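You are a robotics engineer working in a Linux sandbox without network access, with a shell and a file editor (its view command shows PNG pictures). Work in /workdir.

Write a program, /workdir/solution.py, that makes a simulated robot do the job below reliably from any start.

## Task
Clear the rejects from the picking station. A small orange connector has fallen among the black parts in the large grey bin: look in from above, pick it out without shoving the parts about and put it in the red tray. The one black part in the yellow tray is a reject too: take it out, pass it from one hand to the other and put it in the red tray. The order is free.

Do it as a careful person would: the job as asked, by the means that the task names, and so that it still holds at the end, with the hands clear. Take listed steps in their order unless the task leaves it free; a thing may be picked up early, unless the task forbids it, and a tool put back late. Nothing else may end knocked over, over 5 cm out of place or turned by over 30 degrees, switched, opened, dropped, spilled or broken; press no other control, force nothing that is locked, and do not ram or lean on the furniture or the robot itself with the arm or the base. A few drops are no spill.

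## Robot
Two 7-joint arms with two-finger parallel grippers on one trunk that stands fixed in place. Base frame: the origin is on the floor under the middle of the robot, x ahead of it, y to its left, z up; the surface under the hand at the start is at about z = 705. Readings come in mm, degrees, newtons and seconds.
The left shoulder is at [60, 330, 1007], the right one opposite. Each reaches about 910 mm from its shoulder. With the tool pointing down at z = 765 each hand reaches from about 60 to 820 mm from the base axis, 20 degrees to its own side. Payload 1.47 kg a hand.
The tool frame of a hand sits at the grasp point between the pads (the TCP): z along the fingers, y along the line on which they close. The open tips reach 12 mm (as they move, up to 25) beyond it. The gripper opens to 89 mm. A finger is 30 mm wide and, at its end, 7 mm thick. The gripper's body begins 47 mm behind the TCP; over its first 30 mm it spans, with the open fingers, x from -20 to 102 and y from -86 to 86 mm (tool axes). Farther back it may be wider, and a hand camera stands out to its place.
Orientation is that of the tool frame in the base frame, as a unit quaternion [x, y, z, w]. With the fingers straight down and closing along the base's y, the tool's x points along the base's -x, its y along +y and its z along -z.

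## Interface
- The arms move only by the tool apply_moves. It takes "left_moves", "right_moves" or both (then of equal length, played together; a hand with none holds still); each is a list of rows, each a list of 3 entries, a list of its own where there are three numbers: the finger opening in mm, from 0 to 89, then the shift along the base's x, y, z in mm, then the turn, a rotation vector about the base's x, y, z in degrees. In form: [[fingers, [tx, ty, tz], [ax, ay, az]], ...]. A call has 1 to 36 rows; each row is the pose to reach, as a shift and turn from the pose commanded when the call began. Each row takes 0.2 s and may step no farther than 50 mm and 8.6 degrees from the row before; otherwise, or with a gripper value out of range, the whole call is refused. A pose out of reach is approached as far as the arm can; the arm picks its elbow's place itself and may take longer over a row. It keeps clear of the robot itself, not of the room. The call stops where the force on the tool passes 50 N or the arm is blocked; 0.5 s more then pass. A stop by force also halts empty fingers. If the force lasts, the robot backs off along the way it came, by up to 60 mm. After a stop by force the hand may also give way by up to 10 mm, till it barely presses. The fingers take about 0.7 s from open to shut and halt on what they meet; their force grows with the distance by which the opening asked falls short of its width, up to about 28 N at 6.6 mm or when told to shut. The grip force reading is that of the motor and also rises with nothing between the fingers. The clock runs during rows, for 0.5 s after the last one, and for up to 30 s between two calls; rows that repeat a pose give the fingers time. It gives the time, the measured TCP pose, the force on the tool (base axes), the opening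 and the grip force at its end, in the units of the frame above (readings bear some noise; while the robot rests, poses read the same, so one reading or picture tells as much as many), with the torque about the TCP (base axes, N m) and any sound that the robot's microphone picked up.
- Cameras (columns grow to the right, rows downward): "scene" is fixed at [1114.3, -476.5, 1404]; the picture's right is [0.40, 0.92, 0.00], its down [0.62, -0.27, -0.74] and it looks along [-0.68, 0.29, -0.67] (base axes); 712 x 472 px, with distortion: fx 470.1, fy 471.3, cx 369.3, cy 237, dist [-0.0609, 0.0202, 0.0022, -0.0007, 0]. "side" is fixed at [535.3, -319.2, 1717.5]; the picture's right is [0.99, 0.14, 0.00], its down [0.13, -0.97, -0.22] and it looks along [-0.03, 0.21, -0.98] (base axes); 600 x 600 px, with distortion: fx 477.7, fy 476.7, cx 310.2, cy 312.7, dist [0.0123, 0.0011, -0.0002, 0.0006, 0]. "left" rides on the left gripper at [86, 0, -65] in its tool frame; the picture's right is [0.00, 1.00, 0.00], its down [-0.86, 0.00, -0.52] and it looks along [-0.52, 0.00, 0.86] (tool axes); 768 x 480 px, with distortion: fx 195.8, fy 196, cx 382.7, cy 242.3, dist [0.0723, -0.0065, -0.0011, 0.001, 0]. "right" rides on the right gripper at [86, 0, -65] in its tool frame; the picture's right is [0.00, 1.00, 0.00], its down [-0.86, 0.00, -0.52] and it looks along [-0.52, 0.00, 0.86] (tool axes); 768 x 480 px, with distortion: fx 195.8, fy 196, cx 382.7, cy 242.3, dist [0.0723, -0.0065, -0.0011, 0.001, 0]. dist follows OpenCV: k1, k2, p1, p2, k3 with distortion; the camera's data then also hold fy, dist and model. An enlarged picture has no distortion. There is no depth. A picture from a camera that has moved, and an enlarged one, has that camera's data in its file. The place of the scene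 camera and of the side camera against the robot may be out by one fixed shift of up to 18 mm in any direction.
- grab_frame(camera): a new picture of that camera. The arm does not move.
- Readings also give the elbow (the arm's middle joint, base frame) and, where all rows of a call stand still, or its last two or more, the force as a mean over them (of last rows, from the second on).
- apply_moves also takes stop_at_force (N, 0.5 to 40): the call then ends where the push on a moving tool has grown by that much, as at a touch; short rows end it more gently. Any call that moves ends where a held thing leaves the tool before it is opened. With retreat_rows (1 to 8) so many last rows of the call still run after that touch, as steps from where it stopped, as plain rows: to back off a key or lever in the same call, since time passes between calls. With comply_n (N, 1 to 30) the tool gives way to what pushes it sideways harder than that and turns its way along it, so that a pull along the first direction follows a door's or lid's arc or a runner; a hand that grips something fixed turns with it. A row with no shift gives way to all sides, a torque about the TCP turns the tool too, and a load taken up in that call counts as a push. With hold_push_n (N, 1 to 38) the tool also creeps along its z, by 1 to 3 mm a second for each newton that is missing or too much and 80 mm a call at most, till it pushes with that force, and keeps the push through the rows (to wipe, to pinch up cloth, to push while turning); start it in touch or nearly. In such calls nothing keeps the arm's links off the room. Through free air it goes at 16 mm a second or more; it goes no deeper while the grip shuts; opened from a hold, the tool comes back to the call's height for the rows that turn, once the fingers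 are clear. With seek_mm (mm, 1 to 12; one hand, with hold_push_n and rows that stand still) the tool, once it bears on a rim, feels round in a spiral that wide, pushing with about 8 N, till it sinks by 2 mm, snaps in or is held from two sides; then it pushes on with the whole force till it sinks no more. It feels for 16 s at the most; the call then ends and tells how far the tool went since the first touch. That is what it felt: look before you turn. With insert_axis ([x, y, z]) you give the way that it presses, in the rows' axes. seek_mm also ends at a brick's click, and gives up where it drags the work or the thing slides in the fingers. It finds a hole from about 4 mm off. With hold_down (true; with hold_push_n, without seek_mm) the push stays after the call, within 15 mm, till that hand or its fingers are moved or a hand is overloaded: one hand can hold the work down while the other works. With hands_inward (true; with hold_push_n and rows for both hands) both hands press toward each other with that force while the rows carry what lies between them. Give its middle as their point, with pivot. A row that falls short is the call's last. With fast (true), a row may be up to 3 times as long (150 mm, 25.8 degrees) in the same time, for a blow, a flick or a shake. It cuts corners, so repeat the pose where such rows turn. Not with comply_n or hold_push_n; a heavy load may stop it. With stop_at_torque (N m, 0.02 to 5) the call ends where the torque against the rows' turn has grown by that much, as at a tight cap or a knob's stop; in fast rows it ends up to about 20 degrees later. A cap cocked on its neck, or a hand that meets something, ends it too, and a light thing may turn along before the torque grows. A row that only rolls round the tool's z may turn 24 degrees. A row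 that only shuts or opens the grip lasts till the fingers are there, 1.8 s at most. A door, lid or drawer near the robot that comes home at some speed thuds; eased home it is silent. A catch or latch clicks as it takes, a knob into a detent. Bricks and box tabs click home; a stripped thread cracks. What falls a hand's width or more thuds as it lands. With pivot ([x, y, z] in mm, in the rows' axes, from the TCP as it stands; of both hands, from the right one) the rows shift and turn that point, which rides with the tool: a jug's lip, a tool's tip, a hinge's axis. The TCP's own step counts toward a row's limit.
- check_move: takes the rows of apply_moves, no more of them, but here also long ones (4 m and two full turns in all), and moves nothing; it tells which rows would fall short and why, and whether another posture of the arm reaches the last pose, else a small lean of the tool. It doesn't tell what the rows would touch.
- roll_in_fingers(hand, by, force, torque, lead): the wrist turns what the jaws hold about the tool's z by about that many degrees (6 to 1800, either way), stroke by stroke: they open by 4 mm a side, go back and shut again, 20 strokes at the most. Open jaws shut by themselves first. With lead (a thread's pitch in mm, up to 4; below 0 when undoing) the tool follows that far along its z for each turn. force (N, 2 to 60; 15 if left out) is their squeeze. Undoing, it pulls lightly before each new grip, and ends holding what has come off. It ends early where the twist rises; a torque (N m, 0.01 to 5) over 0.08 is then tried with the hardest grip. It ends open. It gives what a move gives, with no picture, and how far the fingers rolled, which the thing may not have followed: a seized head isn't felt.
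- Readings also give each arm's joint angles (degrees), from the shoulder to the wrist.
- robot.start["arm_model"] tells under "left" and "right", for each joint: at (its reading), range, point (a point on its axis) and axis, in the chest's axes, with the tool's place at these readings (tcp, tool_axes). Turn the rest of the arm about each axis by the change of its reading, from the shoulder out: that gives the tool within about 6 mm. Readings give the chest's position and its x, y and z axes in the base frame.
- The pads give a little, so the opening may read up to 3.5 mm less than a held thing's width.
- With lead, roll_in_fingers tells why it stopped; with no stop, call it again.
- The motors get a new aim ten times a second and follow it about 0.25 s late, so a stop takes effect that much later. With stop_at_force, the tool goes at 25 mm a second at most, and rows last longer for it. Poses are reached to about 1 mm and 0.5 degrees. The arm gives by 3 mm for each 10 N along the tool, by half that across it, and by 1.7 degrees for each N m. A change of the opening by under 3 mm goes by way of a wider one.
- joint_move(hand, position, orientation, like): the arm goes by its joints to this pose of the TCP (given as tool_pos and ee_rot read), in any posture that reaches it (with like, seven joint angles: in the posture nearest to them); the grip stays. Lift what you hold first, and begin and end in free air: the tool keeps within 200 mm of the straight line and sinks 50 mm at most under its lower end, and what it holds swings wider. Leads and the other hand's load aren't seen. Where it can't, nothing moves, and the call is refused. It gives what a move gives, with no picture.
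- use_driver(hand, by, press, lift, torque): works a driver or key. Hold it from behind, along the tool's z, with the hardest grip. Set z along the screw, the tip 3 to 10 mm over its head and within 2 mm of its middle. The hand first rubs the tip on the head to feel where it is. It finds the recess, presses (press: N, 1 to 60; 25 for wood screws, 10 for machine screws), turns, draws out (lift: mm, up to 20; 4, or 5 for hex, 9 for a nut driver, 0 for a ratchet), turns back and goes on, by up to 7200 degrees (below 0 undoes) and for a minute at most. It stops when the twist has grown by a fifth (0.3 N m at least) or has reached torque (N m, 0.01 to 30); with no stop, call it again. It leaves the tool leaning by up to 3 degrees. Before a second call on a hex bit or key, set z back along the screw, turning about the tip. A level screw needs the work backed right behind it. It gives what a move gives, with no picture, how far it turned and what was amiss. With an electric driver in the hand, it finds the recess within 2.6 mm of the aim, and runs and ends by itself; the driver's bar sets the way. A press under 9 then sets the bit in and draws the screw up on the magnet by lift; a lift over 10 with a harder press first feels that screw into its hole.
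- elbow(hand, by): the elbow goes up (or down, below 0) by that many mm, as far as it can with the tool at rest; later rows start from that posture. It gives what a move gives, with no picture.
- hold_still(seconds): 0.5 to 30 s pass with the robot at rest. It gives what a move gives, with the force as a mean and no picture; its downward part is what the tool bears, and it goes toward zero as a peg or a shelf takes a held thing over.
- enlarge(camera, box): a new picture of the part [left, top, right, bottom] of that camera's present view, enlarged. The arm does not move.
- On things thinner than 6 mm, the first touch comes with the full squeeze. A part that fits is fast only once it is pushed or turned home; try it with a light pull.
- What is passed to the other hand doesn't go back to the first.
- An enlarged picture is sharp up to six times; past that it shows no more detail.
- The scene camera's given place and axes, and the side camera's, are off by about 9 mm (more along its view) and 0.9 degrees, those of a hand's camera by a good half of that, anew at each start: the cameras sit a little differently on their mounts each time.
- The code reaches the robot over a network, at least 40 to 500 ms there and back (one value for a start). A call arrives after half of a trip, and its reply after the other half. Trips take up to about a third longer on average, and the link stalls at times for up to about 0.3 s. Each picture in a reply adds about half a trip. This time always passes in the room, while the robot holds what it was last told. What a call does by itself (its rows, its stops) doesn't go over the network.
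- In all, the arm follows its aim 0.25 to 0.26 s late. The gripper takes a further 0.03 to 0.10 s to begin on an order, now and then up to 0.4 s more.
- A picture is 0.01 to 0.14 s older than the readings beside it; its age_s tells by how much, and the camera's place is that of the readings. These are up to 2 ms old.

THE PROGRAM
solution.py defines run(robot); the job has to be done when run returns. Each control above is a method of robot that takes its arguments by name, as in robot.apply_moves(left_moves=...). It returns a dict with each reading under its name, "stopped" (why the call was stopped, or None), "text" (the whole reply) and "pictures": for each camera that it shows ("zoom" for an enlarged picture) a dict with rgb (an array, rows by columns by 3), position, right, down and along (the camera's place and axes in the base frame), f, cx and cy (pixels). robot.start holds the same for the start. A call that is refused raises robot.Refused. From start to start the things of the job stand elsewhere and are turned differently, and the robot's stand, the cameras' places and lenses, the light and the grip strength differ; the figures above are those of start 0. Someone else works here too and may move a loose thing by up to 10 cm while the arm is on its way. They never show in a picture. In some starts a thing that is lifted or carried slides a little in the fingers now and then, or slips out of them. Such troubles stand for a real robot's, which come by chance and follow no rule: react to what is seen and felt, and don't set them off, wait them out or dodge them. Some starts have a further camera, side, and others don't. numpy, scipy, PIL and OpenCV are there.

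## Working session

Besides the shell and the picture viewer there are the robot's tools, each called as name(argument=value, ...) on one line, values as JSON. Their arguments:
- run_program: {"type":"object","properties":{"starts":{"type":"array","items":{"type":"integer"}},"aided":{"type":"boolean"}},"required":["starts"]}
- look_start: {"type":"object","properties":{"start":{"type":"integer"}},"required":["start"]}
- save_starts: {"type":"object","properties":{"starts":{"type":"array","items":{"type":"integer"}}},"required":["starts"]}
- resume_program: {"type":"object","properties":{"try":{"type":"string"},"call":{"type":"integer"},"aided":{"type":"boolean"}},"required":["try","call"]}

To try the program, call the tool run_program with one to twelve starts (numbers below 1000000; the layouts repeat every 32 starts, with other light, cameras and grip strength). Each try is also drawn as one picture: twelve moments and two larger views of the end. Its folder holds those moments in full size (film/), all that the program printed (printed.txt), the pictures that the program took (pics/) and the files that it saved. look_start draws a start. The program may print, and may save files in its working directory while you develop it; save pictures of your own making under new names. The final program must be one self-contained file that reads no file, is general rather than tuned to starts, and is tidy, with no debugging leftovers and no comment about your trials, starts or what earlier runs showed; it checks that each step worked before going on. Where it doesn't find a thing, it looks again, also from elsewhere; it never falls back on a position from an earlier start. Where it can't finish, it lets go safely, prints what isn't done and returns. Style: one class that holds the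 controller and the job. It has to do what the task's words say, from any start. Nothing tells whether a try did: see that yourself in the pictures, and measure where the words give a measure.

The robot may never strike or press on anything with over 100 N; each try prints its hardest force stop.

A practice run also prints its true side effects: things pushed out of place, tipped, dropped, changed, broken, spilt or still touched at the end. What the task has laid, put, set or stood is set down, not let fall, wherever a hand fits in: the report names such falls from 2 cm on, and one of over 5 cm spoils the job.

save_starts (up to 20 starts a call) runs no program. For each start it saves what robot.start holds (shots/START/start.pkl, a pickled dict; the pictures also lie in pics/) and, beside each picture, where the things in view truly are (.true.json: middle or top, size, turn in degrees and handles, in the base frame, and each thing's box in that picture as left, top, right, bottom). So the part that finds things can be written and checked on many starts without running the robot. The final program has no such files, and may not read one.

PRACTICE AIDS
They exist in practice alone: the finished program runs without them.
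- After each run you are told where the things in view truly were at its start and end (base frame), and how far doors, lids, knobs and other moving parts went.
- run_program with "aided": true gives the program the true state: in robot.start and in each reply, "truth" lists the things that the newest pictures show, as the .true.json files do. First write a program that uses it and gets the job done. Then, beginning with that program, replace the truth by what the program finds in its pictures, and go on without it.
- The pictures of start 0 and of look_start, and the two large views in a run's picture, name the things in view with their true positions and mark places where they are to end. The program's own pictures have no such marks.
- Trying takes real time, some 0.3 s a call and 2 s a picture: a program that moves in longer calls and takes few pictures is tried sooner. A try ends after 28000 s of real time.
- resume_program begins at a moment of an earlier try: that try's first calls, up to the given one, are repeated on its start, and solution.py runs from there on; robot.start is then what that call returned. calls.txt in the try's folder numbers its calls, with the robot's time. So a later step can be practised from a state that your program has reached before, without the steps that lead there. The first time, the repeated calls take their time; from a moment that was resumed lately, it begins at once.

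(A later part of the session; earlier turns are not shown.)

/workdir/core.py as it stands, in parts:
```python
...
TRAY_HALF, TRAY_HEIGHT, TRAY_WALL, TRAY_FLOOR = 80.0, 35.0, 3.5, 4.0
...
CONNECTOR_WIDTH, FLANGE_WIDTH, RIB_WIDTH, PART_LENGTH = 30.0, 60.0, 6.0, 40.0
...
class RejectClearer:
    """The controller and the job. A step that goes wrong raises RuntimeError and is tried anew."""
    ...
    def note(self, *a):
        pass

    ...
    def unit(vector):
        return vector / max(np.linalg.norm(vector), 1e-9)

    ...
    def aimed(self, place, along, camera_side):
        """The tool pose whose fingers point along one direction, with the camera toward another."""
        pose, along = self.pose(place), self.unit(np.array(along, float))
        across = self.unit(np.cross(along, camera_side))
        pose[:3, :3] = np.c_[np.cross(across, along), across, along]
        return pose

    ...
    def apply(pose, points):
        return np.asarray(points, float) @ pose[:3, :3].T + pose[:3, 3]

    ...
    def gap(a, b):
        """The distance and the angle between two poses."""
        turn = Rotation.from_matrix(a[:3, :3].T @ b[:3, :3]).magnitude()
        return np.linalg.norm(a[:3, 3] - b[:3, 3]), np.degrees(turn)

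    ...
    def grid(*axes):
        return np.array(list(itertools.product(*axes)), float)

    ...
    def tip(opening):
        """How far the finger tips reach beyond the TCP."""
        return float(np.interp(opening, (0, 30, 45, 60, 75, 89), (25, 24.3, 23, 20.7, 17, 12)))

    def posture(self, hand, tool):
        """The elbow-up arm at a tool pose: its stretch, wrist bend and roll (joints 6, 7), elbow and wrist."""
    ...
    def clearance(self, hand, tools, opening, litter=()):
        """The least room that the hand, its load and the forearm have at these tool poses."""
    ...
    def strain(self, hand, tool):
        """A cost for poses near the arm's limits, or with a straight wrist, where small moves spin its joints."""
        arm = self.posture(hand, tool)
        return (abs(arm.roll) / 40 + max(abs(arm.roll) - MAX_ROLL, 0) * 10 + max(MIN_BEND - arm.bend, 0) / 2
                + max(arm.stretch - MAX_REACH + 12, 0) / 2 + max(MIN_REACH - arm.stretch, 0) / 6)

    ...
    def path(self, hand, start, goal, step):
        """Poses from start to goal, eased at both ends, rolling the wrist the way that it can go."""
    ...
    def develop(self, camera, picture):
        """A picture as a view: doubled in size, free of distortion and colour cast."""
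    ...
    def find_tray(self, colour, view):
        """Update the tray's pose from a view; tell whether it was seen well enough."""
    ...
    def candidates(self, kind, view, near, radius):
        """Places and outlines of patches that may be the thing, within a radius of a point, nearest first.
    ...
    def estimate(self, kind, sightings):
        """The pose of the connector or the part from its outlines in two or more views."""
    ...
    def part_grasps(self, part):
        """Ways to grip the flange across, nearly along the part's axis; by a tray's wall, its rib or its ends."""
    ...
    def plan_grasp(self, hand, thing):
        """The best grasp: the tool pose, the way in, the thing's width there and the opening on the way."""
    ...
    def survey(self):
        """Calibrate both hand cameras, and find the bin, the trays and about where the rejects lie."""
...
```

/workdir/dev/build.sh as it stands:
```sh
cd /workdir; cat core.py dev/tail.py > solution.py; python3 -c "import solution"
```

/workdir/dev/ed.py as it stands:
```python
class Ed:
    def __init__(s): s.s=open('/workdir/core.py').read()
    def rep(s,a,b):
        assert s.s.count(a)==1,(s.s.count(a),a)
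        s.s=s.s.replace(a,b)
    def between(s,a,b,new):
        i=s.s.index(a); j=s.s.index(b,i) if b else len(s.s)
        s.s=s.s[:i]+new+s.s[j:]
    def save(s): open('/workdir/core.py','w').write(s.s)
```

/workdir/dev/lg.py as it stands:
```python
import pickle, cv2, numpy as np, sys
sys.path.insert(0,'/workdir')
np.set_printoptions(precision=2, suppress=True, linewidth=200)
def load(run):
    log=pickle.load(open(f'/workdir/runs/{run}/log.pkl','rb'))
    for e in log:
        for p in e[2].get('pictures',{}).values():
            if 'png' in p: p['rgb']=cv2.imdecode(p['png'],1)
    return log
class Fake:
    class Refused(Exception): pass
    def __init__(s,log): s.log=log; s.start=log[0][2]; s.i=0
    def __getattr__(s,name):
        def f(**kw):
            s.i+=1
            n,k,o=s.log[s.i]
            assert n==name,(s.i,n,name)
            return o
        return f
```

```bash
cd /workdir && cat > /tmp/a.py <<'EOF'
import sys; sys.path.insert(0,'/workdir/dev')
from lg import *
import core
from types import SimpleNamespace as N
for run,idx in (('012_start78',(59,61,63)),('012_start76',(49,51,53))):
    log=load(run); job=core.RejectClearer(Fake(log)); job.survey(); job.note=print
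    S=[]
    for i in idx:
        job.state.update(log[i-1][2]); cam=log[i][1]['camera']; v=job.develop(cam,log[i][2]['pictures'][cam])
        c=np.array([t for t in log[i][2]['truth'] if 'cracked' in t['name']][0]['centre'])
        S+=[(v,p) for _,p in job.candidates('part',v,c,130)[:1]]
    job.find_tray('yellow',v)
    pose,err=job.estimate('part',S); print(len(S),c,pose[:3,3],pose[:3,2],err)
    th=N(kind='part',pose=pose,sightings=S)
    for tool,w,m,cost in job.part_grasps(th):
        if w<50: a=job.posture('left',tool); print(tool[:3,3],tool[:3,0],tool[:3,2],a.stretch,a.roll,a.bend,job.strain('left',tool),job.clearance('left',[tool],w),job.clearance('left',[tool],w+10))
    try: job.plan_grasp('left',th)
    except RuntimeError as e: print(e)
EOF
python3 /tmp/a.py
```

```text
tray yellow [501.48 -89.55 705.08] 89.54170060926714 0.8245936040541496
3 [ 531. -135.  737.] [ 524.5  -132.18  735.35] [-0.96  0.06  0.26] 0.6603165157398277
[ 534.33 -132.83  748.66] [0.07 1.   0.  ] [-0.26  0.02 -0.96] 639.3707280510293 -124.85879592182867 81.0859890010428 7.30683392356039 12.402087395236666 7.88108847551459
[ 534.33 -132.83  748.66] [-0.07 -1.   -0.  ] [-0.26  0.02 -0.96] 639.3707280510293 55.141204078171334 81.0859890010428 5.563894127468956 12.402087395236666 7.88108847551459
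grasp part [ 525.49 -132.25  735.8 ] [ 0.64 -0.04  0.77] [-0.07 -1.   -0.  ] [ 0.76 -0.05 -0.64] 84.0 37.10286966030794 -7.520415445610354
the left hand has no room to grip the part
tray yellow [501.96 -33.81 705.  ] 0.984491276460755 0.14532724206318443
3 [337. -15. 725.] [338.23 -13.24 733.01] [-0.03 -0.04  1.  ] 1.1769311988546136
grasp part [338.23 -13.24 731.71] [ 0.64 -0.77  0.  ] [-0.77 -0.64  0.  ] [ 0.  0. -1.] 76.0 0.6667018980356111 37.158714954538645
```

```bash
cd /workdir && python3 - <<'EOF'
import sys; sys.path.insert(0,'dev')
from ed import Ed
e=Ed()
e.rep('''                along = -self.unit(Z - axis * axis[2])
                place = middle - 6 * axis + (8 - self.tip(PART_LENGTH)) * along
                yield self.aimed(place, along, sign * np.cross(axis, along)), PART_LENGTH, (8, 5), 22
''','''                place = middle - 6 * axis + (self.tip(PART_LENGTH) - 8) * Z
                yield self.aimed(place, -Z, sign * np.cross(axis, Z)), PART_LENGTH, (8, 5), 22
''')
e.rep('30.0, 60.0, 6.0, 40.0','30.0, 60.0, 6.0, 46.0')
e.save()
EOF
python3 /tmp/a.py; sh dev/build.sh
```

```text
tray yellow [501.48 -89.55 705.08] 89.54170060926714 0.8245936040541496
3 [ 531. -135.  737.] [ 524.5  -132.18  735.35] [-0.96  0.06  0.26] 0.6603165157398277
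[ 530.27 -132.56  748.62] [-0.07 -1.    0.  ] [-0. -0. -1.] 583.892914751387 49.22855756060453 54.68267085829234 1.2307139390151132 13.27165393206473 9.240795597155088
[ 530.27 -132.56  748.62] [ 0.07  1.   -0.  ] [-0. -0. -1.] 583.892914751387 -130.77144243939546 54.68267085829234 3.2692860609848866 13.27165393206473 9.240795597155088
grasp part [ 530.27 -132.56  748.62] [-0.07 -1.    0.  ] [-1.    0.07  0.  ] [ 0.  0. -1.] 62.0 25.327279239480475 7.3440717337335375
tray yellow [501.96 -33.81 705.  ] 0.984491276460755 0.14532724206318443
3 [337. -15. 725.] [338.23 -13.24 733.01] [-0.03 -0.04  1.  ] 1.1769311988546136
grasp part [338.23 -13.24 731.71] [ 0.64 -0.77  0.  ] [-0.77 -0.64  0.  ] [ 0.  0. -1.] 76.0 0.6667018980356111 37.158714954538645
```

```bash
cd /workdir && cat dev/drop.py dev/build_drop.sh
```

```text
# ---- development only: let the load go once, at a chosen row of its carry
import os as _os
class _Dropper:
    PLAN = __PLAN__
    def __init__(s, r):
        s.r = r; s.start = r.start; s.Refused = r.Refused; s.count = 0; s.done = False; s.job = None
        key = int(round(r.start['left_tool_pos'][0] * 10 + r.start['right_tool_pos'][1] * 10 + r.start['right_tool_pos'][2] * 10))
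        rng = np.random.default_rng(abs(key))
        s.kind, s.hand, lo, hi = s.PLAN[rng.integers(len(s.PLAN))]
        s.at = int(rng.integers(lo, hi))
    def __getattr__(s, name):
        def f(**kw):
            load = s.job.held[s.hand] if s.job else None
            rows = kw.get(s.hand + '_moves')
            if name == 'apply_moves' and not s.done and load and load.kind == s.kind and rows and any(any(r[1]) for r in rows):
                if s.count + len(rows) > s.at:
                    i = s.at - s.count; rows = [list(r) for r in rows[:i + 3]][:31]
                    rows += [list(rows[-1]) for _ in range(5)]
                    for r in rows[min(i, len(rows) - 7):-4]: r[0] = min(load.width + 16, 89)
                    s.done = True
                    out = dict(s.r.apply_moves(**{s.hand + '_moves': rows}))
                    out['stopped'] = f'induced drop of {s.kind} at row {s.at} near {out[s.hand + "_tool_pos"]}'
                    return out
                s.count += len(rows)
            return getattr(s.r, name)(**kw)
        return f
_run = run
def run(robot):
    d = _Dropper(robot); init = RejectClearer.__init__
    def hook(job, r): init(job, r); d.job = job
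    RejectClearer.__init__ = hook
    _run(d)
cd /workdir; (cat core.py dev/tail.py; sed "s/__PLAN__/$1/" dev/drop.py) > solution.py; python3 -c "import solution"
```

run_program(starts=[107,84,81,82,101,104,98,96], aided=true)

```text
start 107: the program ran to its end; ended at 150 s after 64 calls; force stops 0; side effects: none; picture: runs/013_start107/film.png
truly, at the start (base frame, mm): orange connector middle [864.0, -244.0, 817.0], turned 49.0 degrees; red tray middle [318.0, -278.0, 722.0], turned -177.0 degrees; cracked plastic part middle [500.0, -40.0, 729.0], turned -90.0 degrees; yellow tray middle [500.0, -40.0, 722.0], turned -90.0 degrees; black plastic part middle [552.0, -398.0, 729.0], turned -70.0 degrees; yellow test button middle [535.0, 335.0, 752.0], slid to -0.0 (shut 0.0, open 4.0); black plastic part middle [550.0, -490.0, 729.0], turned -20.0 degrees; black plastic part middle [767.0, -57.0, 765.0], turned -100.0 degrees; black plastic part middle [626.0, -400.0, 729.0], turned 30.0 degrees; blue tray middle [590.0, -445.0, 722.0], turned -90.0 degrees; parts scale middle [360.0, -601.0, 714.0], turned -90.0 degrees; black plastic part middle [751.0, -177.0, 766.0], turned 17.0 degrees; black plastic part middle [775.0, -92.0, 731.0], turned 18.0 degrees; tester air valve middle [538.0, 420.0, 758.0], turned to 0.0 degrees (shut 0.0, open 90.0)
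truly, at the end (base frame, mm): orange connector middle [353.0, -264.0, 724.0], turned -89.0 degrees; red tray middle [320.0, -278.0, 722.0], turned -177.0 degrees; cracked plastic part middle [288.0, -279.0, 729.0], turned -36.0 degrees; parts scale middle [360.0, -601.0, 714.0], turned -90.0 degrees; black plastic part middle [550.0, -490.0, 729.0], turned -20.0 degrees; yellow test button middle [535.0, 335.0, 752.0], slid to -0.0 (shut 0.0, open 4.0); black plastic part middle [552.0, -398.0, 729.0], turned -70.0 degrees; parts scale tare button middle [274.0, -656.0, 724.0], slid to -0.0 (shut 0.0, open 2.0); blue tray middle [590.0, -445.0, 722.0], turned -90.0 degrees; tester air valve middle [538.0, 420.0, 758.0], turned to 0.0 degrees (shut 0.0, open 90.0); black plastic part middle [626.0, -400.0, 729.0], turned 30.0 degrees; yellow tray middle [500.0, -40.0, 722.0], turned -90.0 degrees
truly, parts that move: yellow test button slides from 0 (shut) to 4 (open) mm: -0 at the start, -0 to -0 on the way, -0 at the end; tester air valve turns from 0 (shut) to 90 (open) degrees: 0 at the start, 0 to 0 on the way, 0 at the end; parts scale tare button slides from 0 (shut) to 2 (open) mm: -0 at the start, -0 to -0 on the way, -0 at the end
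['[64 150s] The connector lies in the red tray.', '[64 150s] The part lies in the red tray.'] cpu 20

start 84: the program ran to its end; ended at 170 s after 64 calls; force stops 0; side effects: none; picture: runs/013_start84/film.png
truly, at the start (base frame, mm): orange connector middle [864.0, -295.0, 817.0], turned 49.0 degrees; red tray middle [327.0, -335.0, 722.0], turned -18.0 degrees; cracked plastic part middle [500.0, -90.0, 729.0], turned -90.0 degrees; black plastic part middle [552.0, -448.0, 729.0], turned -70.0 degrees; black plastic part middle [550.0, -540.0, 729.0], turned -20.0 degrees; black plastic part middle [626.0, -450.0, 729.0], turned 30.0 degrees; blue tray middle [590.0, -495.0, 722.0], turned -90.0 degrees; yellow tray middle [500.0, -90.0, 722.0], turned -90.0 degrees; black plastic part middle [756.0, -476.0, 771.0], turned -130.0 degrees; black plastic part middle [744.0, -422.0, 750.0], turned -93.0 degrees; black plastic part middle [770.0, -327.0, 783.0], turned 126.0 degrees; black plastic part middle [786.0, -425.0, 774.0], turned 128.0 degrees; black plastic part middle [749.0, -348.0, 744.0], turned 59.0 degrees; parts scale middle [360.0, -651.0, 714.0], turned -90.0 degrees; black plastic part middle [757.0, -471.0, 731.0], turned 51.0 degrees; black plastic part middle [797.0, -512.0, 777.0], turned 116.0 degrees
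truly, at the end (base frame, mm): orange connector middle [362.0, -331.0, 724.0], turned -110.0 degrees; red tray middle [327.0, -335.0, 722.0], turned -18.0 degrees; cracked plastic part middle [295.0, -325.0, 729.0], turned -58.0 degrees; yellow test button middle [535.0, 285.0, 752.0], slid to -0.0 (shut 0.0, open 4.0); black plastic part middle [552.0, -448.0, 729.0], turned -70.0 degrees; black plastic part middle [550.0, -540.0, 729.0], turned -20.0 degrees; tester air valve middle [538.0, 370.0, 758.0], turned to 0.0 degrees (shut 0.0, open 90.0); parts scale middle [360.0, -651.0, 714.0], turned -90.0 degrees; blue tray middle [590.0, -495.0, 722.0], turned -90.0 degrees; black plastic part middle [626.0, -450.0, 729.0], turned 30.0 degrees; parts scale tare button middle [274.0, -706.0, 724.0], slid to -0.0 (shut 0.0, open 2.0); yellow tray middle [500.0, -90.0, 722.0], turned -90.0 degrees
truly, parts that move: yellow test button slides from 0 (shut) to 4 (open) mm: -0 at the start, -0 to -0 on the way, -0 at the end; tester air valve turns from 0 (shut) to 90 (open) degrees: 0 at the start, 0 to 0 on the way, 0 at the end; parts scale tare button slides from 0 (shut) to 2 (open) mm: -0 at the start, -0 to -0 on the way, -0 at the end
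['[64 170s] The connector lies in the red tray.', '[64 170s] The part lies in the red tray.'] cpu 20

start 81: the program ran to its end; ended at 166 s after 64 calls; force stops 0; side effects: none; picture: runs/013_start81/film.png
truly, at the start (base frame, mm): orange connector middle [864.0, -345.0, 817.0], turned 49.0 degrees; red tray middle [352.0, -408.0, 722.0], turned -16.0 degrees; cracked plastic part middle [500.0, -140.0, 729.0], turned -90.0 degrees; yellow tray middle [500.0, -140.0, 722.0], turned -90.0 degrees; yellow test button middle [535.0, 235.0, 752.0], slid to -0.0 (shut 0.0, open 4.0); black plastic part middle [552.0, -498.0, 729.0], turned -70.0 degrees; black plastic part middle [550.0, -590.0, 729.0], turned -20.0 degrees; black plastic part middle [626.0, -500.0, 729.0], turned 30.0 degrees; black plastic part middle [767.0, -157.0, 765.0], turned -100.0 degrees; tester air valve middle [538.0, 320.0, 758.0], turned to 0.0 degrees (shut 0.0, open 90.0); blue tray middle [590.0, -545.0, 722.0], turned -90.0 degrees; black plastic part middle [775.0, -192.0, 731.0], turned 18.0 degrees; black plastic part middle [751.0, -277.0, 766.0], turned 17.0 degrees; parts scale middle [360.0, -701.0, 714.0], turned -90.0 degrees; black plastic part middle [744.0, -472.0, 750.0], turned -93.0 degrees; black plastic part middle [770.0, -377.0, 783.0], turned 126.0 degrees
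truly, at the end (base frame, mm): orange connector middle [389.0, -404.0, 724.0], turned -109.0 degrees; red tray middle [353.0, -408.0, 722.0], turned -16.0 degrees; cracked plastic part middle [323.0, -398.0, 729.0], turned -56.0 degrees; yellow test button middle [535.0, 235.0, 752.0], slid to -0.0 (shut 0.0, open 4.0); tester air valve middle [538.0, 320.0, 758.0], turned to 0.0 degrees (shut 0.0, open 90.0); black plastic part middle [552.0, -498.0, 729.0], turned -70.0 degrees; black plastic part middle [550.0, -590.0, 729.0], turned -20.0 degrees; black plastic part middle [626.0, -500.0, 729.0], turned 30.0 degrees; blue tray middle [590.0, -545.0, 722.0], turned -90.0 degrees; parts scale middle [360.0, -701.0, 714.0], turned -90.0 degrees; parts scale tare button middle [274.0, -756.0, 724.0], slid to -0.0 (shut 0.0, open 2.0)
truly, parts that move: yellow test button slides from 0 (shut) to 4 (open) mm: -0 at the start, -0 to -0 on the way, -0 at the end; tester air valve turns from 0 (shut) to 90 (open) degrees: 0 at the start, 0 to 0 on the way, 0 at the end; parts scale tare button slides from 0 (shut) to 2 (open) mm: -0 at the start, -0 to -0 on the way, -0 at the end
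['[64 166s] The connector lies in the red tray.', '[64 166s] The part lies in the red tray.'] cpu 19

start 82: the program ran to its end; ended at 151 s after 64 calls; force stops 0; side effects: none; picture: runs/013_start82/film.png
truly, at the start (base frame, mm): orange connector middle [864.0, -245.0, 817.0], turned 49.0 degrees; red tray middle [349.0, -247.0, 722.0], turned -71.0 degrees; cracked plastic part middle [500.0, -40.0, 729.0], turned -90.0 degrees; yellow tray middle [500.0, -40.0, 722.0], turned -90.0 degrees; black plastic part middle [552.0, -398.0, 729.0], turned -70.0 degrees; black plastic part middle [626.0, -400.0, 729.0], turned 30.0 degrees; black plastic part middle [550.0, -490.0, 729.0], turned -20.0 degrees; blue tray middle [590.0, -445.0, 722.0], turned -90.0 degrees; black plastic part middle [767.0, -57.0, 765.0], turned -100.0 degrees; yellow test button middle [535.0, 335.0, 752.0], slid to -0.0 (shut 0.0, open 4.0); black plastic part middle [770.0, -277.0, 783.0], turned 126.0 degrees; black plastic part middle [744.0, -372.0, 750.0], turned -93.0 degrees; parts scale middle [360.0, -601.0, 714.0], turned -90.0 degrees; black plastic part middle [749.0, -298.0, 744.0], turned 59.0 degrees; black plastic part middle [751.0, -177.0, 766.0], turned 17.0 degrees; black plastic part middle [750.0, -216.0, 742.0], turned -165.0 degrees
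truly, at the end (base frame, mm): orange connector middle [318.0, -270.0, 724.0], turned 103.0 degrees; red tray middle [350.0, -247.0, 722.0], turned -71.0 degrees; cracked plastic part middle [375.0, -242.0, 729.0], turned -20.0 degrees; parts scale middle [360.0, -601.0, 714.0], turned -90.0 degrees; black plastic part middle [550.0, -490.0, 729.0], turned -20.0 degrees; yellow test button middle [535.0, 335.0, 752.0], slid to -0.0 (shut 0.0, open 4.0); black plastic part middle [552.0, -398.0, 729.0], turned -70.0 degrees; parts scale tare button middle [274.0, -656.0, 724.0], slid to -0.0 (shut 0.0, open 2.0); blue tray middle [590.0, -445.0, 722.0], turned -90.0 degrees; tester air valve middle [539.0, 420.0, 758.0], turned to 0.0 degrees (shut 0.0, open 90.0); black plastic part middle [626.0, -400.0, 729.0], turned 30.0 degrees; yellow tray middle [500.0, -40.0, 722.0], turned -90.0 degrees
truly, parts that move: yellow test button slides from 0 (shut) to 4 (open) mm: -0 at the start, -0 to -0 on the way, -0 at the end; tester air valve turns from 0 (shut) to 90 (open) degrees: 0 at the start, 0 to 0 on the way, 0 at the end; parts scale tare button slides from 0 (shut) to 2 (open) mm: -0 at the start, -0 to -0 on the way, -0 at the end
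['[64 151s] The connector lies in the red tray.', '[64 151s] The part lies in the red tray.'] cpu 20

start 101: the program ran to its end; ended at 169 s after 64 calls; force stops 0; side effects: none; picture: runs/013_start101/film.png
truly, at the start (base frame, mm): orange connector middle [864.0, -294.0, 817.0], turned 49.0 degrees; red tray middle [350.0, -403.0, 722.0], turned -129.0 degrees; cracked plastic part middle [500.0, -90.0, 729.0], turned -90.0 degrees; black plastic part middle [552.0, -448.0, 729.0], turned -70.0 degrees; black plastic part middle [550.0, -540.0, 729.0], turned -20.0 degrees; black plastic part middle [626.0, -450.0, 729.0], turned 30.0 degrees; blue tray middle [590.0, -495.0, 722.0], turned -90.0 degrees; yellow tray middle [500.0, -90.0, 722.0], turned -90.0 degrees; black plastic part middle [745.0, -422.0, 750.0], turned -93.0 degrees; black plastic part middle [756.0, -476.0, 771.0], turned -130.0 degrees; black plastic part middle [770.0, -327.0, 783.0], turned 126.0 degrees; parts scale middle [360.0, -651.0, 714.0], turned -90.0 degrees; black plastic part middle [749.0, -348.0, 744.0], turned 59.0 degrees; yellow test button middle [535.0, 285.0, 752.0], slid to -0.0 (shut 0.0, open 4.0); black plastic part middle [786.0, -425.0, 774.0], turned 128.0 degrees; black plastic part middle [757.0, -471.0, 731.0], turned 51.0 degrees
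truly, at the end (base frame, mm): orange connector middle [386.0, -418.0, 724.0], turned -133.0 degrees; red tray middle [351.0, -403.0, 722.0], turned -129.0 degrees; cracked plastic part middle [327.0, -387.0, 729.0], turned -80.0 degrees; yellow test button middle [535.0, 285.0, 752.0], slid to -0.0 (shut 0.0, open 4.0); black plastic part middle [552.0, -448.0, 729.0], turned -70.0 degrees; black plastic part middle [550.0, -540.0, 729.0], turned -20.0 degrees; tester air valve middle [538.0, 370.0, 758.0], turned to 0.0 degrees (shut 0.0, open 90.0); parts scale middle [360.0, -651.0, 714.0], turned -90.0 degrees; blue tray middle [590.0, -495.0, 722.0], turned -90.0 degrees; black plastic part middle [626.0, -450.0, 729.0], turned 30.0 degrees; parts scale tare button middle [274.0, -706.0, 724.0], slid to -0.0 (shut 0.0, open 2.0); yellow tray middle [500.0, -90.0, 722.0], turned -90.0 degrees
truly, parts that move: yellow test button slides from 0 (shut) to 4 (open) mm: -0 at the start, -0 to -0 on the way, -0 at the end; tester air valve turns from 0 (shut) to 90 (open) degrees: 0 at the start, 0 to 0 on the way, 0 at the end; parts scale tare button slides from 0 (shut) to 2 (open) mm: -0 at the start, -0 to -0 on the way, -0 at the end
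['[64 169s] The connector lies in the red tray.', '[64 169s] The part lies in the red tray.'] cpu 19

start 104: the program ran to its end; ended at 149 s after 64 calls; force stops 0; side effects: none; picture: runs/013_start104/film.png
truly, at the start (base frame, mm): orange connector middle [864.0, -244.0, 817.0], turned 49.0 degrees; red tray middle [366.0, -282.0, 722.0], turned 6.0 degrees; cracked plastic part middle [500.0, -40.0, 729.0], turned -90.0 degrees; yellow tray middle [500.0, -40.0, 722.0], turned -90.0 degrees; black plastic part middle [552.0, -398.0, 729.0], turned -70.0 degrees; black plastic part middle [550.0, -490.0, 729.0], turned -20.0 degrees; black plastic part middle [626.0, -400.0, 729.0], turned 30.0 degrees; blue tray middle [590.0, -445.0, 722.0], turned -90.0 degrees; parts scale middle [360.0, -601.0, 714.0], turned -90.0 degrees; black plastic part middle [767.0, -57.0, 765.0], turned -100.0 degrees; yellow test button middle [535.0, 335.0, 752.0], slid to -0.0 (shut 0.0, open 4.0); black plastic part middle [756.0, -426.0, 771.0], turned -130.0 degrees; black plastic part middle [745.0, -372.0, 750.0], turned -93.0 degrees; black plastic part middle [770.0, -277.0, 783.0], turned 126.0 degrees; black plastic part middle [786.0, -375.0, 774.0], turned 128.0 degrees; black plastic part middle [749.0, -298.0, 744.0], turned 59.0 degrees
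truly, at the end (base frame, mm): orange connector middle [401.0, -266.0, 724.0], turned -89.0 degrees; red tray middle [367.0, -282.0, 722.0], turned 6.0 degrees; cracked plastic part middle [337.0, -287.0, 729.0], turned -34.0 degrees; parts scale middle [360.0, -601.0, 714.0], turned -90.0 degrees; black plastic part middle [550.0, -490.0, 729.0], turned -20.0 degrees; yellow test button middle [535.0, 335.0, 752.0], slid to -0.0 (shut 0.0, open 4.0); black plastic part middle [552.0, -398.0, 729.0], turned -70.0 degrees; parts scale tare button middle [274.0, -656.0, 724.0], slid to -0.0 (shut 0.0, open 2.0); blue tray middle [590.0, -445.0, 722.0], turned -90.0 degrees; tester air valve middle [538.0, 420.0, 758.0], turned to 0.0 degrees (shut 0.0, open 90.0); black plastic part middle [626.0, -400.0, 729.0], turned 30.0 degrees; yellow tray middle [500.0, -40.0, 722.0], turned -90.0 degrees
truly, parts that move: yellow test button slides from 0 (shut) to 4 (open) mm: -0 at the start, -0 to -0 on the way, -0 at the end; tester air valve turns from 0 (shut) to 90 (open) degrees: 0 at the start, 0 to 0 on the way, 0 at the end; parts scale tare button slides from 0 (shut) to 2 (open) mm: -0 at the start, -0 to -0 on the way, -0 at the end
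['[64 149s] The connector lies in the red tray.', '[64 149s] The part lies in the red tray.'] cpu 19

start 98: the program ran to its end; ended at 158 s after 65 calls; force stops 0; side effects: none; picture: runs/013_start98/film.png
truly, at the start (base frame, mm): orange connector middle [864.0, -245.0, 817.0], turned 49.0 degrees; red tray middle [387.0, -359.0, 722.0], turned -88.0 degrees; cracked plastic part middle [500.0, -40.0, 729.0], turned -90.0 degrees; black plastic part middle [552.0, -398.0, 729.0], turned -70.0 degrees; black plastic part middle [550.0, -490.0, 729.0], turned -20.0 degrees; black plastic part middle [626.0, -400.0, 729.0], turned 30.0 degrees; blue tray middle [590.0, -445.0, 722.0], turned -90.0 degrees; yellow tray middle [500.0, -40.0, 722.0], turned -90.0 degrees; parts scale middle [360.0, -601.0, 714.0], turned -90.0 degrees; black plastic part middle [756.0, -426.0, 771.0], turned -130.0 degrees; black plastic part middle [744.0, -372.0, 750.0], turned -93.0 degrees; black plastic part middle [770.0, -277.0, 783.0], turned 126.0 degrees; black plastic part middle [786.0, -375.0, 774.0], turned 128.0 degrees; black plastic part middle [749.0, -298.0, 744.0], turned 59.0 degrees; yellow test button middle [535.0, 335.0, 752.0], slid to -0.0 (shut 0.0, open 4.0); black plastic part middle [757.0, -421.0, 731.0], turned 51.0 degrees
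truly, at the end (base frame, mm): orange connector middle [421.0, -365.0, 724.0], turned 96.0 degrees; red tray middle [387.0, -359.0, 722.0], turned -88.0 degrees; cracked plastic part middle [355.0, -358.0, 729.0], turned -37.0 degrees; parts scale middle [360.0, -601.0, 714.0], turned -90.0 degrees; black plastic part middle [550.0, -490.0, 729.0], turned -20.0 degrees; yellow test button middle [535.0, 335.0, 752.0], slid to -0.0 (shut 0.0, open 4.0); black plastic part middle [552.0, -398.0, 729.0], turned -70.0 degrees; parts scale tare button middle [274.0, -656.0, 724.0], slid to -0.0 (shut 0.0, open 2.0); blue tray middle [590.0, -445.0, 722.0], turned -90.0 degrees; tester air valve middle [539.0, 420.0, 758.0], turned to 0.0 degrees (shut 0.0, open 90.0); black plastic part middle [626.0, -400.0, 729.0], turned 30.0 degrees; yellow tray middle [500.0, -40.0, 722.0], turned -90.0 degrees
truly, parts that move: yellow test button slides from 0 (shut) to 4 (open) mm: -0 at the start, -0 to -0 on the way, -0 at the end; tester air valve turns from 0 (shut) to 90 (open) degrees: 0 at the start, 0 to 0 on the way, 0 at the end; parts scale tare button slides from 0 (shut) to 2 (open) mm: -0 at the start, -0 to -0 on the way, -0 at the end
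['[65 158s] The connector lies in the red tray.', '[65 158s] The part lies in the red tray.'] cpu 20

start 96: the program ran to its end; ended at 159 s after 64 calls; force stops 0; side effects: none; picture: runs/013_start96/film.png
truly, at the start (base frame, mm): orange connector middle [864.0, -245.0, 817.0], turned 49.0 degrees; red tray middle [377.0, -272.0, 722.0], turned 62.0 degrees; cracked plastic part middle [500.0, -40.0, 729.0], turned -90.0 degrees; yellow tray middle [500.0, -40.0, 722.0], turned -90.0 degrees; black plastic part middle [552.0, -398.0, 729.0], turned -70.0 degrees; black plastic part middle [767.0, -57.0, 765.0], turned -100.0 degrees; black plastic part middle [550.0, -490.0, 729.0], turned -20.0 degrees; black plastic part middle [626.0, -400.0, 729.0], turned 30.0 degrees; blue tray middle [590.0, -445.0, 722.0], turned -90.0 degrees; black plastic part middle [751.0, -177.0, 766.0], turned 17.0 degrees; black plastic part middle [775.0, -92.0, 731.0], turned 18.0 degrees; parts scale middle [360.0, -601.0, 714.0], turned -90.0 degrees; yellow test button middle [535.0, 335.0, 752.0], slid to -0.0 (shut 0.0, open 4.0); black plastic part middle [808.0, -126.0, 753.0], turned -42.0 degrees; black plastic part middle [750.0, -216.0, 742.0], turned -165.0 degrees; black plastic part middle [847.0, -64.0, 738.0], turned -113.0 degrees
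truly, at the end (base frame, mm): orange connector middle [411.0, -283.0, 724.0], turned -123.0 degrees; red tray middle [378.0, -272.0, 722.0], turned 62.0 degrees; cracked plastic part middle [350.0, -265.0, 729.0], turned -75.0 degrees; parts scale middle [360.0, -601.0, 714.0], turned -90.0 degrees; black plastic part middle [550.0, -490.0, 729.0], turned -20.0 degrees; yellow test button middle [535.0, 335.0, 752.0], slid to -0.0 (shut 0.0, open 4.0); black plastic part middle [552.0, -398.0, 729.0], turned -70.0 degrees; parts scale tare button middle [274.0, -656.0, 724.0], slid to -0.0 (shut 0.0, open 2.0); blue tray middle [590.0, -445.0, 722.0], turned -90.0 degrees; tester air valve middle [539.0, 420.0, 758.0], turned to 0.0 degrees (shut 0.0, open 90.0); black plastic part middle [626.0, -400.0, 729.0], turned 30.0 degrees; yellow tray middle [500.0, -40.0, 722.0], turned -90.0 degrees
truly, parts that move: yellow test button slides from 0 (shut) to 4 (open) mm: -0 at the start, -0 to -0 on the way, -0 at the end; tester air valve turns from 0 (shut) to 90 (open) degrees: 0 at the start, 0 to 0 on the way, 0 at the end; parts scale tare button slides from 0 (shut) to 2 (open) mm: -0 at the start, -0 to -0 on the way, -0 at the end
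['[64 159s] The connector lies in the red tray.', '[64 159s] The part lies in the red tray.'] cpu 19
```

```bash
cd /workdir && ls runs | tail -9 && wc -l core.py solution.py && cp core.py dev/core_v5.py && grep -h "place \|set down\|Trouble\|touch " runs/013_*/notes.txt | cut -c1-150 && python3 - <<'EOF'
import sys,glob; sys.path.insert(0,'/workdir/dev')
from lg import *
for f in sorted(glob.glob('/workdir/runs/013_*/log.pkl')):
    log=pickle.load(open(f,'rb'))
    Q=np.array([[*o['right_joint angles'],o['right_tool_pos'][2]] for n,k,o in log if 'right_joint angles' in o])
    low=Q[Q[:,7]<800]
    F=max(np.linalg.norm(o[h+'_ft_force']) for n,k,o in log for h in ('left','right') if h+'_ft_force' in o)
    print(f.split('/')[-2],'j4 max',Q[:,3].max(),'min |j6| low',np.abs(low[:,5]).min(),'|j7| max',np.abs(Q[:,6]).max(),'Fmax',round(F,1),[o['sound'] for n,k,o in log if o.get('sound')])
EOF
```

```text
012_start78
013_start101
013_start104
013_start107
013_start81
013_start82
013_start84
013_start96
013_start98
  1028 core.py
  1055 solution.py
  2083 total
[23 60s] place connector [ 380.37 -422.2   739.28] [0.62 0.77 0.18] [ 0.11  0.14 -0.98] 8.08 8.33 0
[27 73s] set down -2.38 [0.0, -0.9, 0.8]
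[54 143s] place part [ 325.82 -386.85  728.98] [ 0.78 -0.63  0.  ] [ 0.  0. -1.] 2.95 15.29 474
[58 156s] set down 1.12 [-0.3, 1.2, 0.5]
[23 52s] place connector [ 400.06 -273.75  739.24] [-0.1   0.97  0.24] [-0.02  0.24 -0.97] 9.00 9.12 0
[27 65s] set down -2.44 [-0.8, -0.7, 0.5]
[54 126s] place part [ 336.92 -286.86  729.05] [0.99 0.1  0.  ] [ 0.  0. -1.] 1.83 15.31 459
[58 138s] set down 0.95 [0.8, -1.0, 0.1]
[23 53s] place connector [ 353.55 -270.    739.27] [-0.05  0.98  0.21] [-0.01  0.21 -0.98] 9.11 8.55 0
[27 65s] set down -2.77 [-0.6, -0.6, 1.0]
[54 127s] place part [ 289.91 -278.87  729.02] [1.   0.05 0.  ] [ 0.  0. -1.] 7.73 15.33 468
[58 139s] set down 0.98 [-0.2, 0.9, -0.2]
[23 58s] place connector [ 386.34 -409.2   739.94] [0.26 0.94 0.21] [ 0.06  0.2  -0.98] 8.32 9.68 0
[27 72s] set down -2.04 [-0.3, -0.4, -0.4]
[54 140s] place part [ 324.28 -398.18  729.1 ] [ 0.96 -0.27 -0.  ] [-0.  0. -1.] 1.87 15.28 483
[58 153s] set down 0.80 [0.8, 0.5, 1.2]
[23 54s] place connector [ 313.81 -262.06  740.06] [ 0.31 -0.93  0.2 ] [ 0.06 -0.19 -0.98] 8.39 9.50 0
[27 66s] set down -0.66 [-0.6, -0.1, 0.2]
[54 127s] place part [ 373.45 -240.89  729.03] [0.95 0.32 0.  ] [ 0.  0. -1.] 1.61 15.31 516
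[58 139s] set down 1.07 [0.0, 0.3, 1.4]
[23 60s] place connector [ 358.27 -338.8   741.56] [0.3  0.94 0.17] [ 0.05  0.16 -0.99] 8.15 9.15 0
[27 74s] set down -3.66 [-0.6, -0.2, 0.9]
[54 144s] place part [ 294.41 -324.83  729.14] [ 0.95 -0.31  0.  ] [ 0.  0. -1.] 8.05 15.28 450
[58 157s] set down 0.86 [-0.1, 0.1, 1.0]
[23 57s] place connector [ 407.59 -286.47  739.54] [0.46 0.85 0.24] [ 0.11  0.21 -0.97] 8.06 8.73 0
[27 67s] set down 14.46 [-0.3, -0.5, 0.7]
[54 133s] place part [ 348.67 -260.65  729.02] [ 0.88 -0.47  0.  ] [ 0. -0. -1.] 3.36 15.30 453
[58 147s] set down 1.28 [0.0, -1.2, 2.5]
[19 44s] touch 1.38
[24 58s] place connector [ 421.3  -360.66  743.47] [ 0.04 -0.98  0.21] [ 0.01 -0.21 -0.98] 8.87 8.68 0
[28 71s] set down -2.47 [-1.0, 0.2, 0.5]
[55 134s] place part [ 357.04 -357.92  728.99] [1.   0.04 0.  ] [ 0.  0. -1.] 1.56 15.35 477
[59 147s] set down 1.01 [-0.3, -1.3, 0.1]
013_start101 j4 max 168.6 min |j6| low 10.7 |j7| max 158.4 Fmax 1.8 []
013_start104 j4 max 167.2 min |j6| low 11.0 |j7| max 154.7 Fmax 2.9 []
013_start107 j4 max 175.0 min |j6| low 9.6 |j7| max 147.4 Fmax 3.4 []
013_start81 j4 max 168.4 min |j6| low 10.7 |j7| max 147.2 Fmax 3.6 []
013_start82 j4 max 169.3 min |j6| low 14.9 |j7| max 148.7 Fmax 2.0 []
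013_start84 j4 max 175.2 min |j6| low 9.9 |j7| max 161.3 Fmax 3.7 []
013_start96 j4 max 164.0 min |j6| low 12.8 |j7| max 149.1 Fmax 2.8 []
013_start98 j4 max 164.0 min |j6| low 12.3 |j7| max 154.4 Fmax 1.7 []
```

View /workdir/runs/013_start107/film.png

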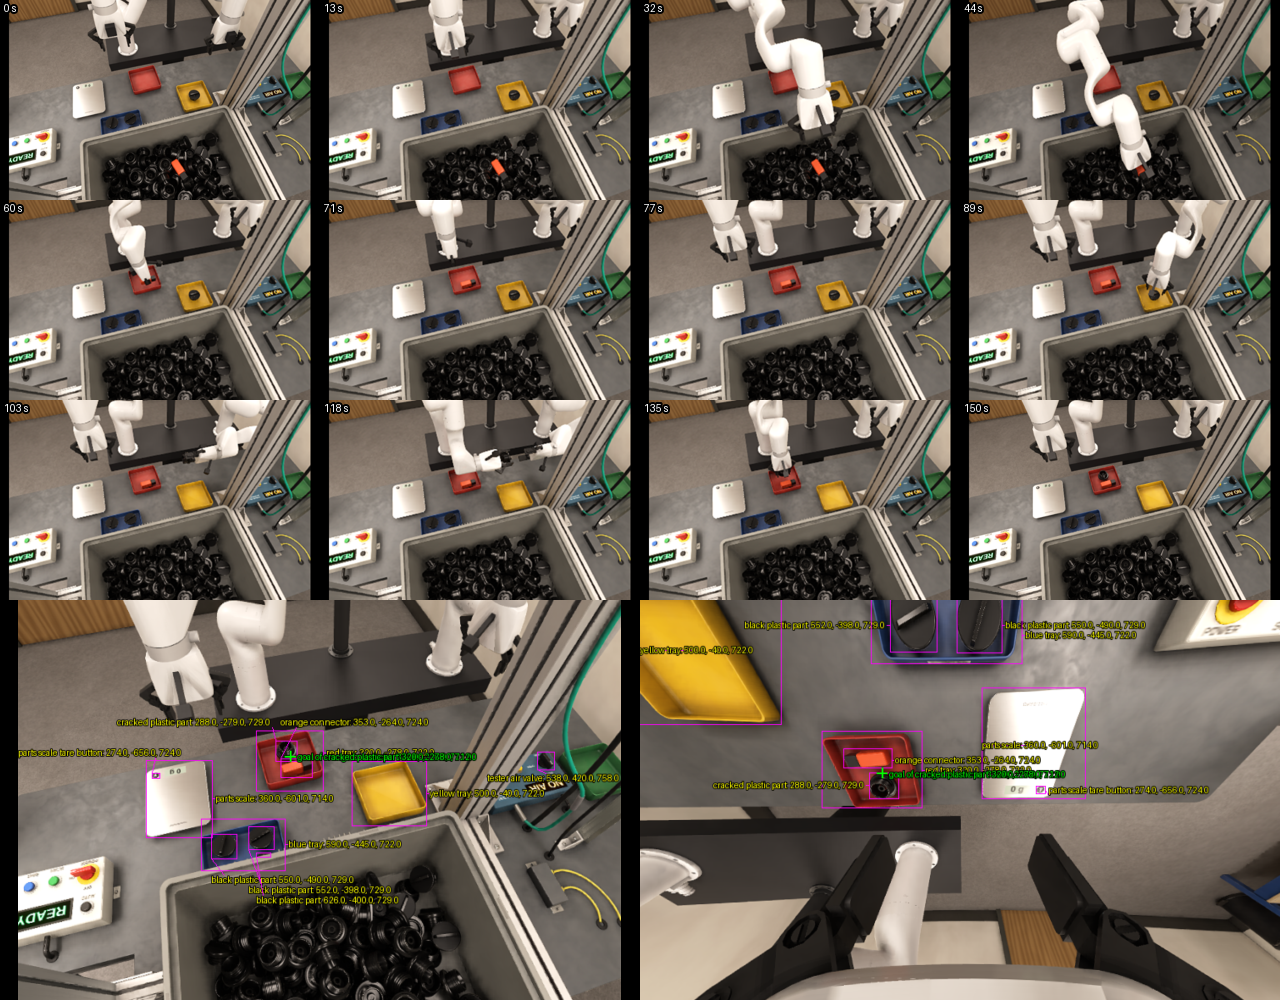

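```bash
cd /workdir && python3 - <<'EOF'
import sys,glob; sys.path.insert(0,'/workdir/dev')
from lg import *
for run in ('013_start84','013_start101','013_start107'):
    log=pickle.load(open(f'/workdir/runs/{run}/log.pkl','rb'))
    for i,(n,k,o) in enumerate(log):
        if n=='apply_moves':
            for h in ('left','right'):
                q=o[h+'_joint angles']
                if h+'_moves' in k and (abs(q[6])>135 or q[3]>172): print(run,i,h,q,o[h+'_tool_pos'])
EOF
```

```text
013_start84 47 right [0.1, 20.1, -7.9, 150.1, 82.7, 94.0, -145.3] [352.5, -122.4, 866.2]
013_start84 48 right [7.6, 20.5, 1.0, 150.1, 97.9, 88.9, -145.8] [351.0, -40.0, 865.2]
013_start84 49 right [7.6, 20.5, 0.9, 150.1, 98.0, 88.7, -146.2] [351.5, -40.1, 864.1]
013_start84 55 right [-24.2, -30.6, 35.1, 174.3, 30.4, 35.2, -0.9] [295.0, -324.2, 793.8]
013_start84 57 right [-26.2, -18.0, 37.8, 175.2, 30.4, 21.8, -0.7] [294.0, -325.3, 759.4]
013_start84 58 right [-33.7, -5.2, 42.3, 174.8, 21.4, 9.9, 5.4] [295.4, -324.1, 730.0]
013_start84 59 right [-33.7, -5.3, 42.1, 174.9, 21.5, 9.9, 5.1] [294.9, -325.1, 730.0]
013_start84 60 right [-23.8, -31.8, 33.9, 173.9, 29.3, 37.1, -0.1] [294.9, -324.4, 799.2]
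013_start101 1 left [27.0, -5.3, 16.9, 115.2, 1.6, 69.9, -136.7] [380.9, 13.6, 1011.5]
013_start101 47 right [-4.7, 19.9, -3.0, 150.7, 82.3, 92.3, -145.9] [349.3, -121.1, 864.8]
013_start101 48 right [3.0, 20.5, 5.7, 150.3, 97.5, 87.2, -146.4] [349.7, -39.1, 864.8]
013_start101 49 right [2.9, 20.6, 5.7, 150.2, 97.5, 87.2, -146.5] [350.5, -39.6, 864.4]
013_start107 1 left [31.6, -10.5, 8.3, 122.2, 1.6, 68.2, -140.8] [380.3, 55.9, 1002.3]
013_start107 47 right [9.8, 19.8, -17.0, 151.6, 85.0, 96.4, -146.5] [347.9, -120.3, 865.9]
013_start107 48 right [17.1, 19.1, -8.2, 151.4, 99.9, 90.8, -145.4] [349.9, -41.4, 866.8]
013_start107 49 right [17.1, 19.2, -8.3, 151.2, 99.5, 90.8, -145.6] [349.9, -41.7, 866.6]
013_start107 55 right [-13.2, -29.6, 34.7, 173.9, 29.6, 34.8, -10.3] [291.3, -279.3, 793.2]
013_start107 57 right [-14.9, -17.5, 37.7, 174.8, 29.7, 21.9, -9.6] [289.9, -278.0, 759.4]
013_start107 58 right [-21.6, -5.4, 41.4, 175.0, 21.6, 9.7, -4.8] [289.1, -279.6, 730.0]
013_start107 59 right [-21.7, -5.3, 41.4, 175.0, 21.6, 9.6, -4.8] [289.3, -279.6, 729.9]
013_start107 60 right [-12.1, -32.1, 33.3, 174.1, 28.9, 37.2, -9.8] [289.1, -279.2, 799.9]
```

```bash
cd /workdir && python3 - <<'EOF'
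import sys,re; sys.path.insert(0,'dev')
from ed import Ed
e=Ed()
e.between('''        spots = self.grid(*[(-35, -30, -20, 0, 20, 30, 35)] * 2)''','''        if room < -4:''','''        spots, first = self.grid(*[(-35, -30, -20, 0, 20, 30, 35)] * 2), colour == "red" and not len(litter)
        options = []
        for spot in spots[np.abs(spots).max(1) >= 35] if first else spots:
            opposite = self.aimed(self.apply(tray, [*-spot, TRAY_HEIGHT]), -Z, X)
            next_strain = self.strain(hand, opposite) if first else 0
            for yaw in range(0, 360, 45):
                tool = tray @ self.pose([*spot, TRAY_FLOOR], yaw * Z) @ self.pose(-foot) @ level
                room = self.clearance(hand, [tool], load.width + 12, litter)
                options.append((self.strain(hand, tool) + next_strain + 2 * max(8 - room, 0) + max(18 - room, 0) / 2
                                + self.gap(tool, self.tool(hand))[1] / 60, tool, room))
        _, tool, room = min(options, key=lambda item: item[0])
''')
e.rep('''        """The tool pose that sets the load on a tray's floor with the most room round it, and that room."""''',
'''        """The tool pose that sets the load on a tray's floor with the most room round it, and that room.

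        The first reject goes to one side of the red tray, so that the opposite side is free and easy to reach.
        """''')
e.rep('''    def note(self, *a):
        pass

''','')
e.s=re.sub(r'(?m)^ *self\.note\(.*\)\n','',e.s)
e.save()
EOF
grep -n "note" core.py; awk 'length>120{print FILENAME": "FNR": "length": "$0}' core.py; python3 -m pyflakes core.py 2>&1 | head; for c in $(grep -oE "^[A-Z_, ]+ =" core.py | tr -d '=,'); do n=$(grep -cw $c core.py); [ $n -lt 2 ] && echo unused $c; done; for m in $(grep -oE "def [a-z_]+" core.py | cut -c5-); do n=$(grep -cw $m core.py); [ $n -lt 2 ] && echo unused $m; done
```

```text
core.py: 318: 123:                 high, front = (self.bin @ self.aimed([ahead, np.clip(y, 110 - BIN_HALF, BIN_HALF - 110), BIN_HEIGHT + 110],
core.py: 603: 123:                        for tilt, yaws in ((0, (0, 90)), (70, range(0, 360, 60)), (160, range(0, 360, 90))) for yaw in yaws]
core.py: 692: 121:             left = kind == "part" and not self.passed and (stretch < MAX_REACH - 10 or self.tray_under(spot) == "yellow")
core.py: 716: 123:             shades = [self.sample(view.value, self.project(view, points), 0).reshape(21, -1) for view, _ in part.sightings]
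core.py: 733: 127:                 cost = 12 * skew + 14 * abs(across[2]) + 8 * slant + abs(shift) / 8 - 2 * shift * np.clip(length[2], -0.3, 0.3)
core.py: 744: 121:         for heading, lean, depth in itertools.product(headings, range(-50, 51, 10) if lying else (0, -20, 20), (22, 16)):
python3.13: No module named pyflakes
unused __init__
```

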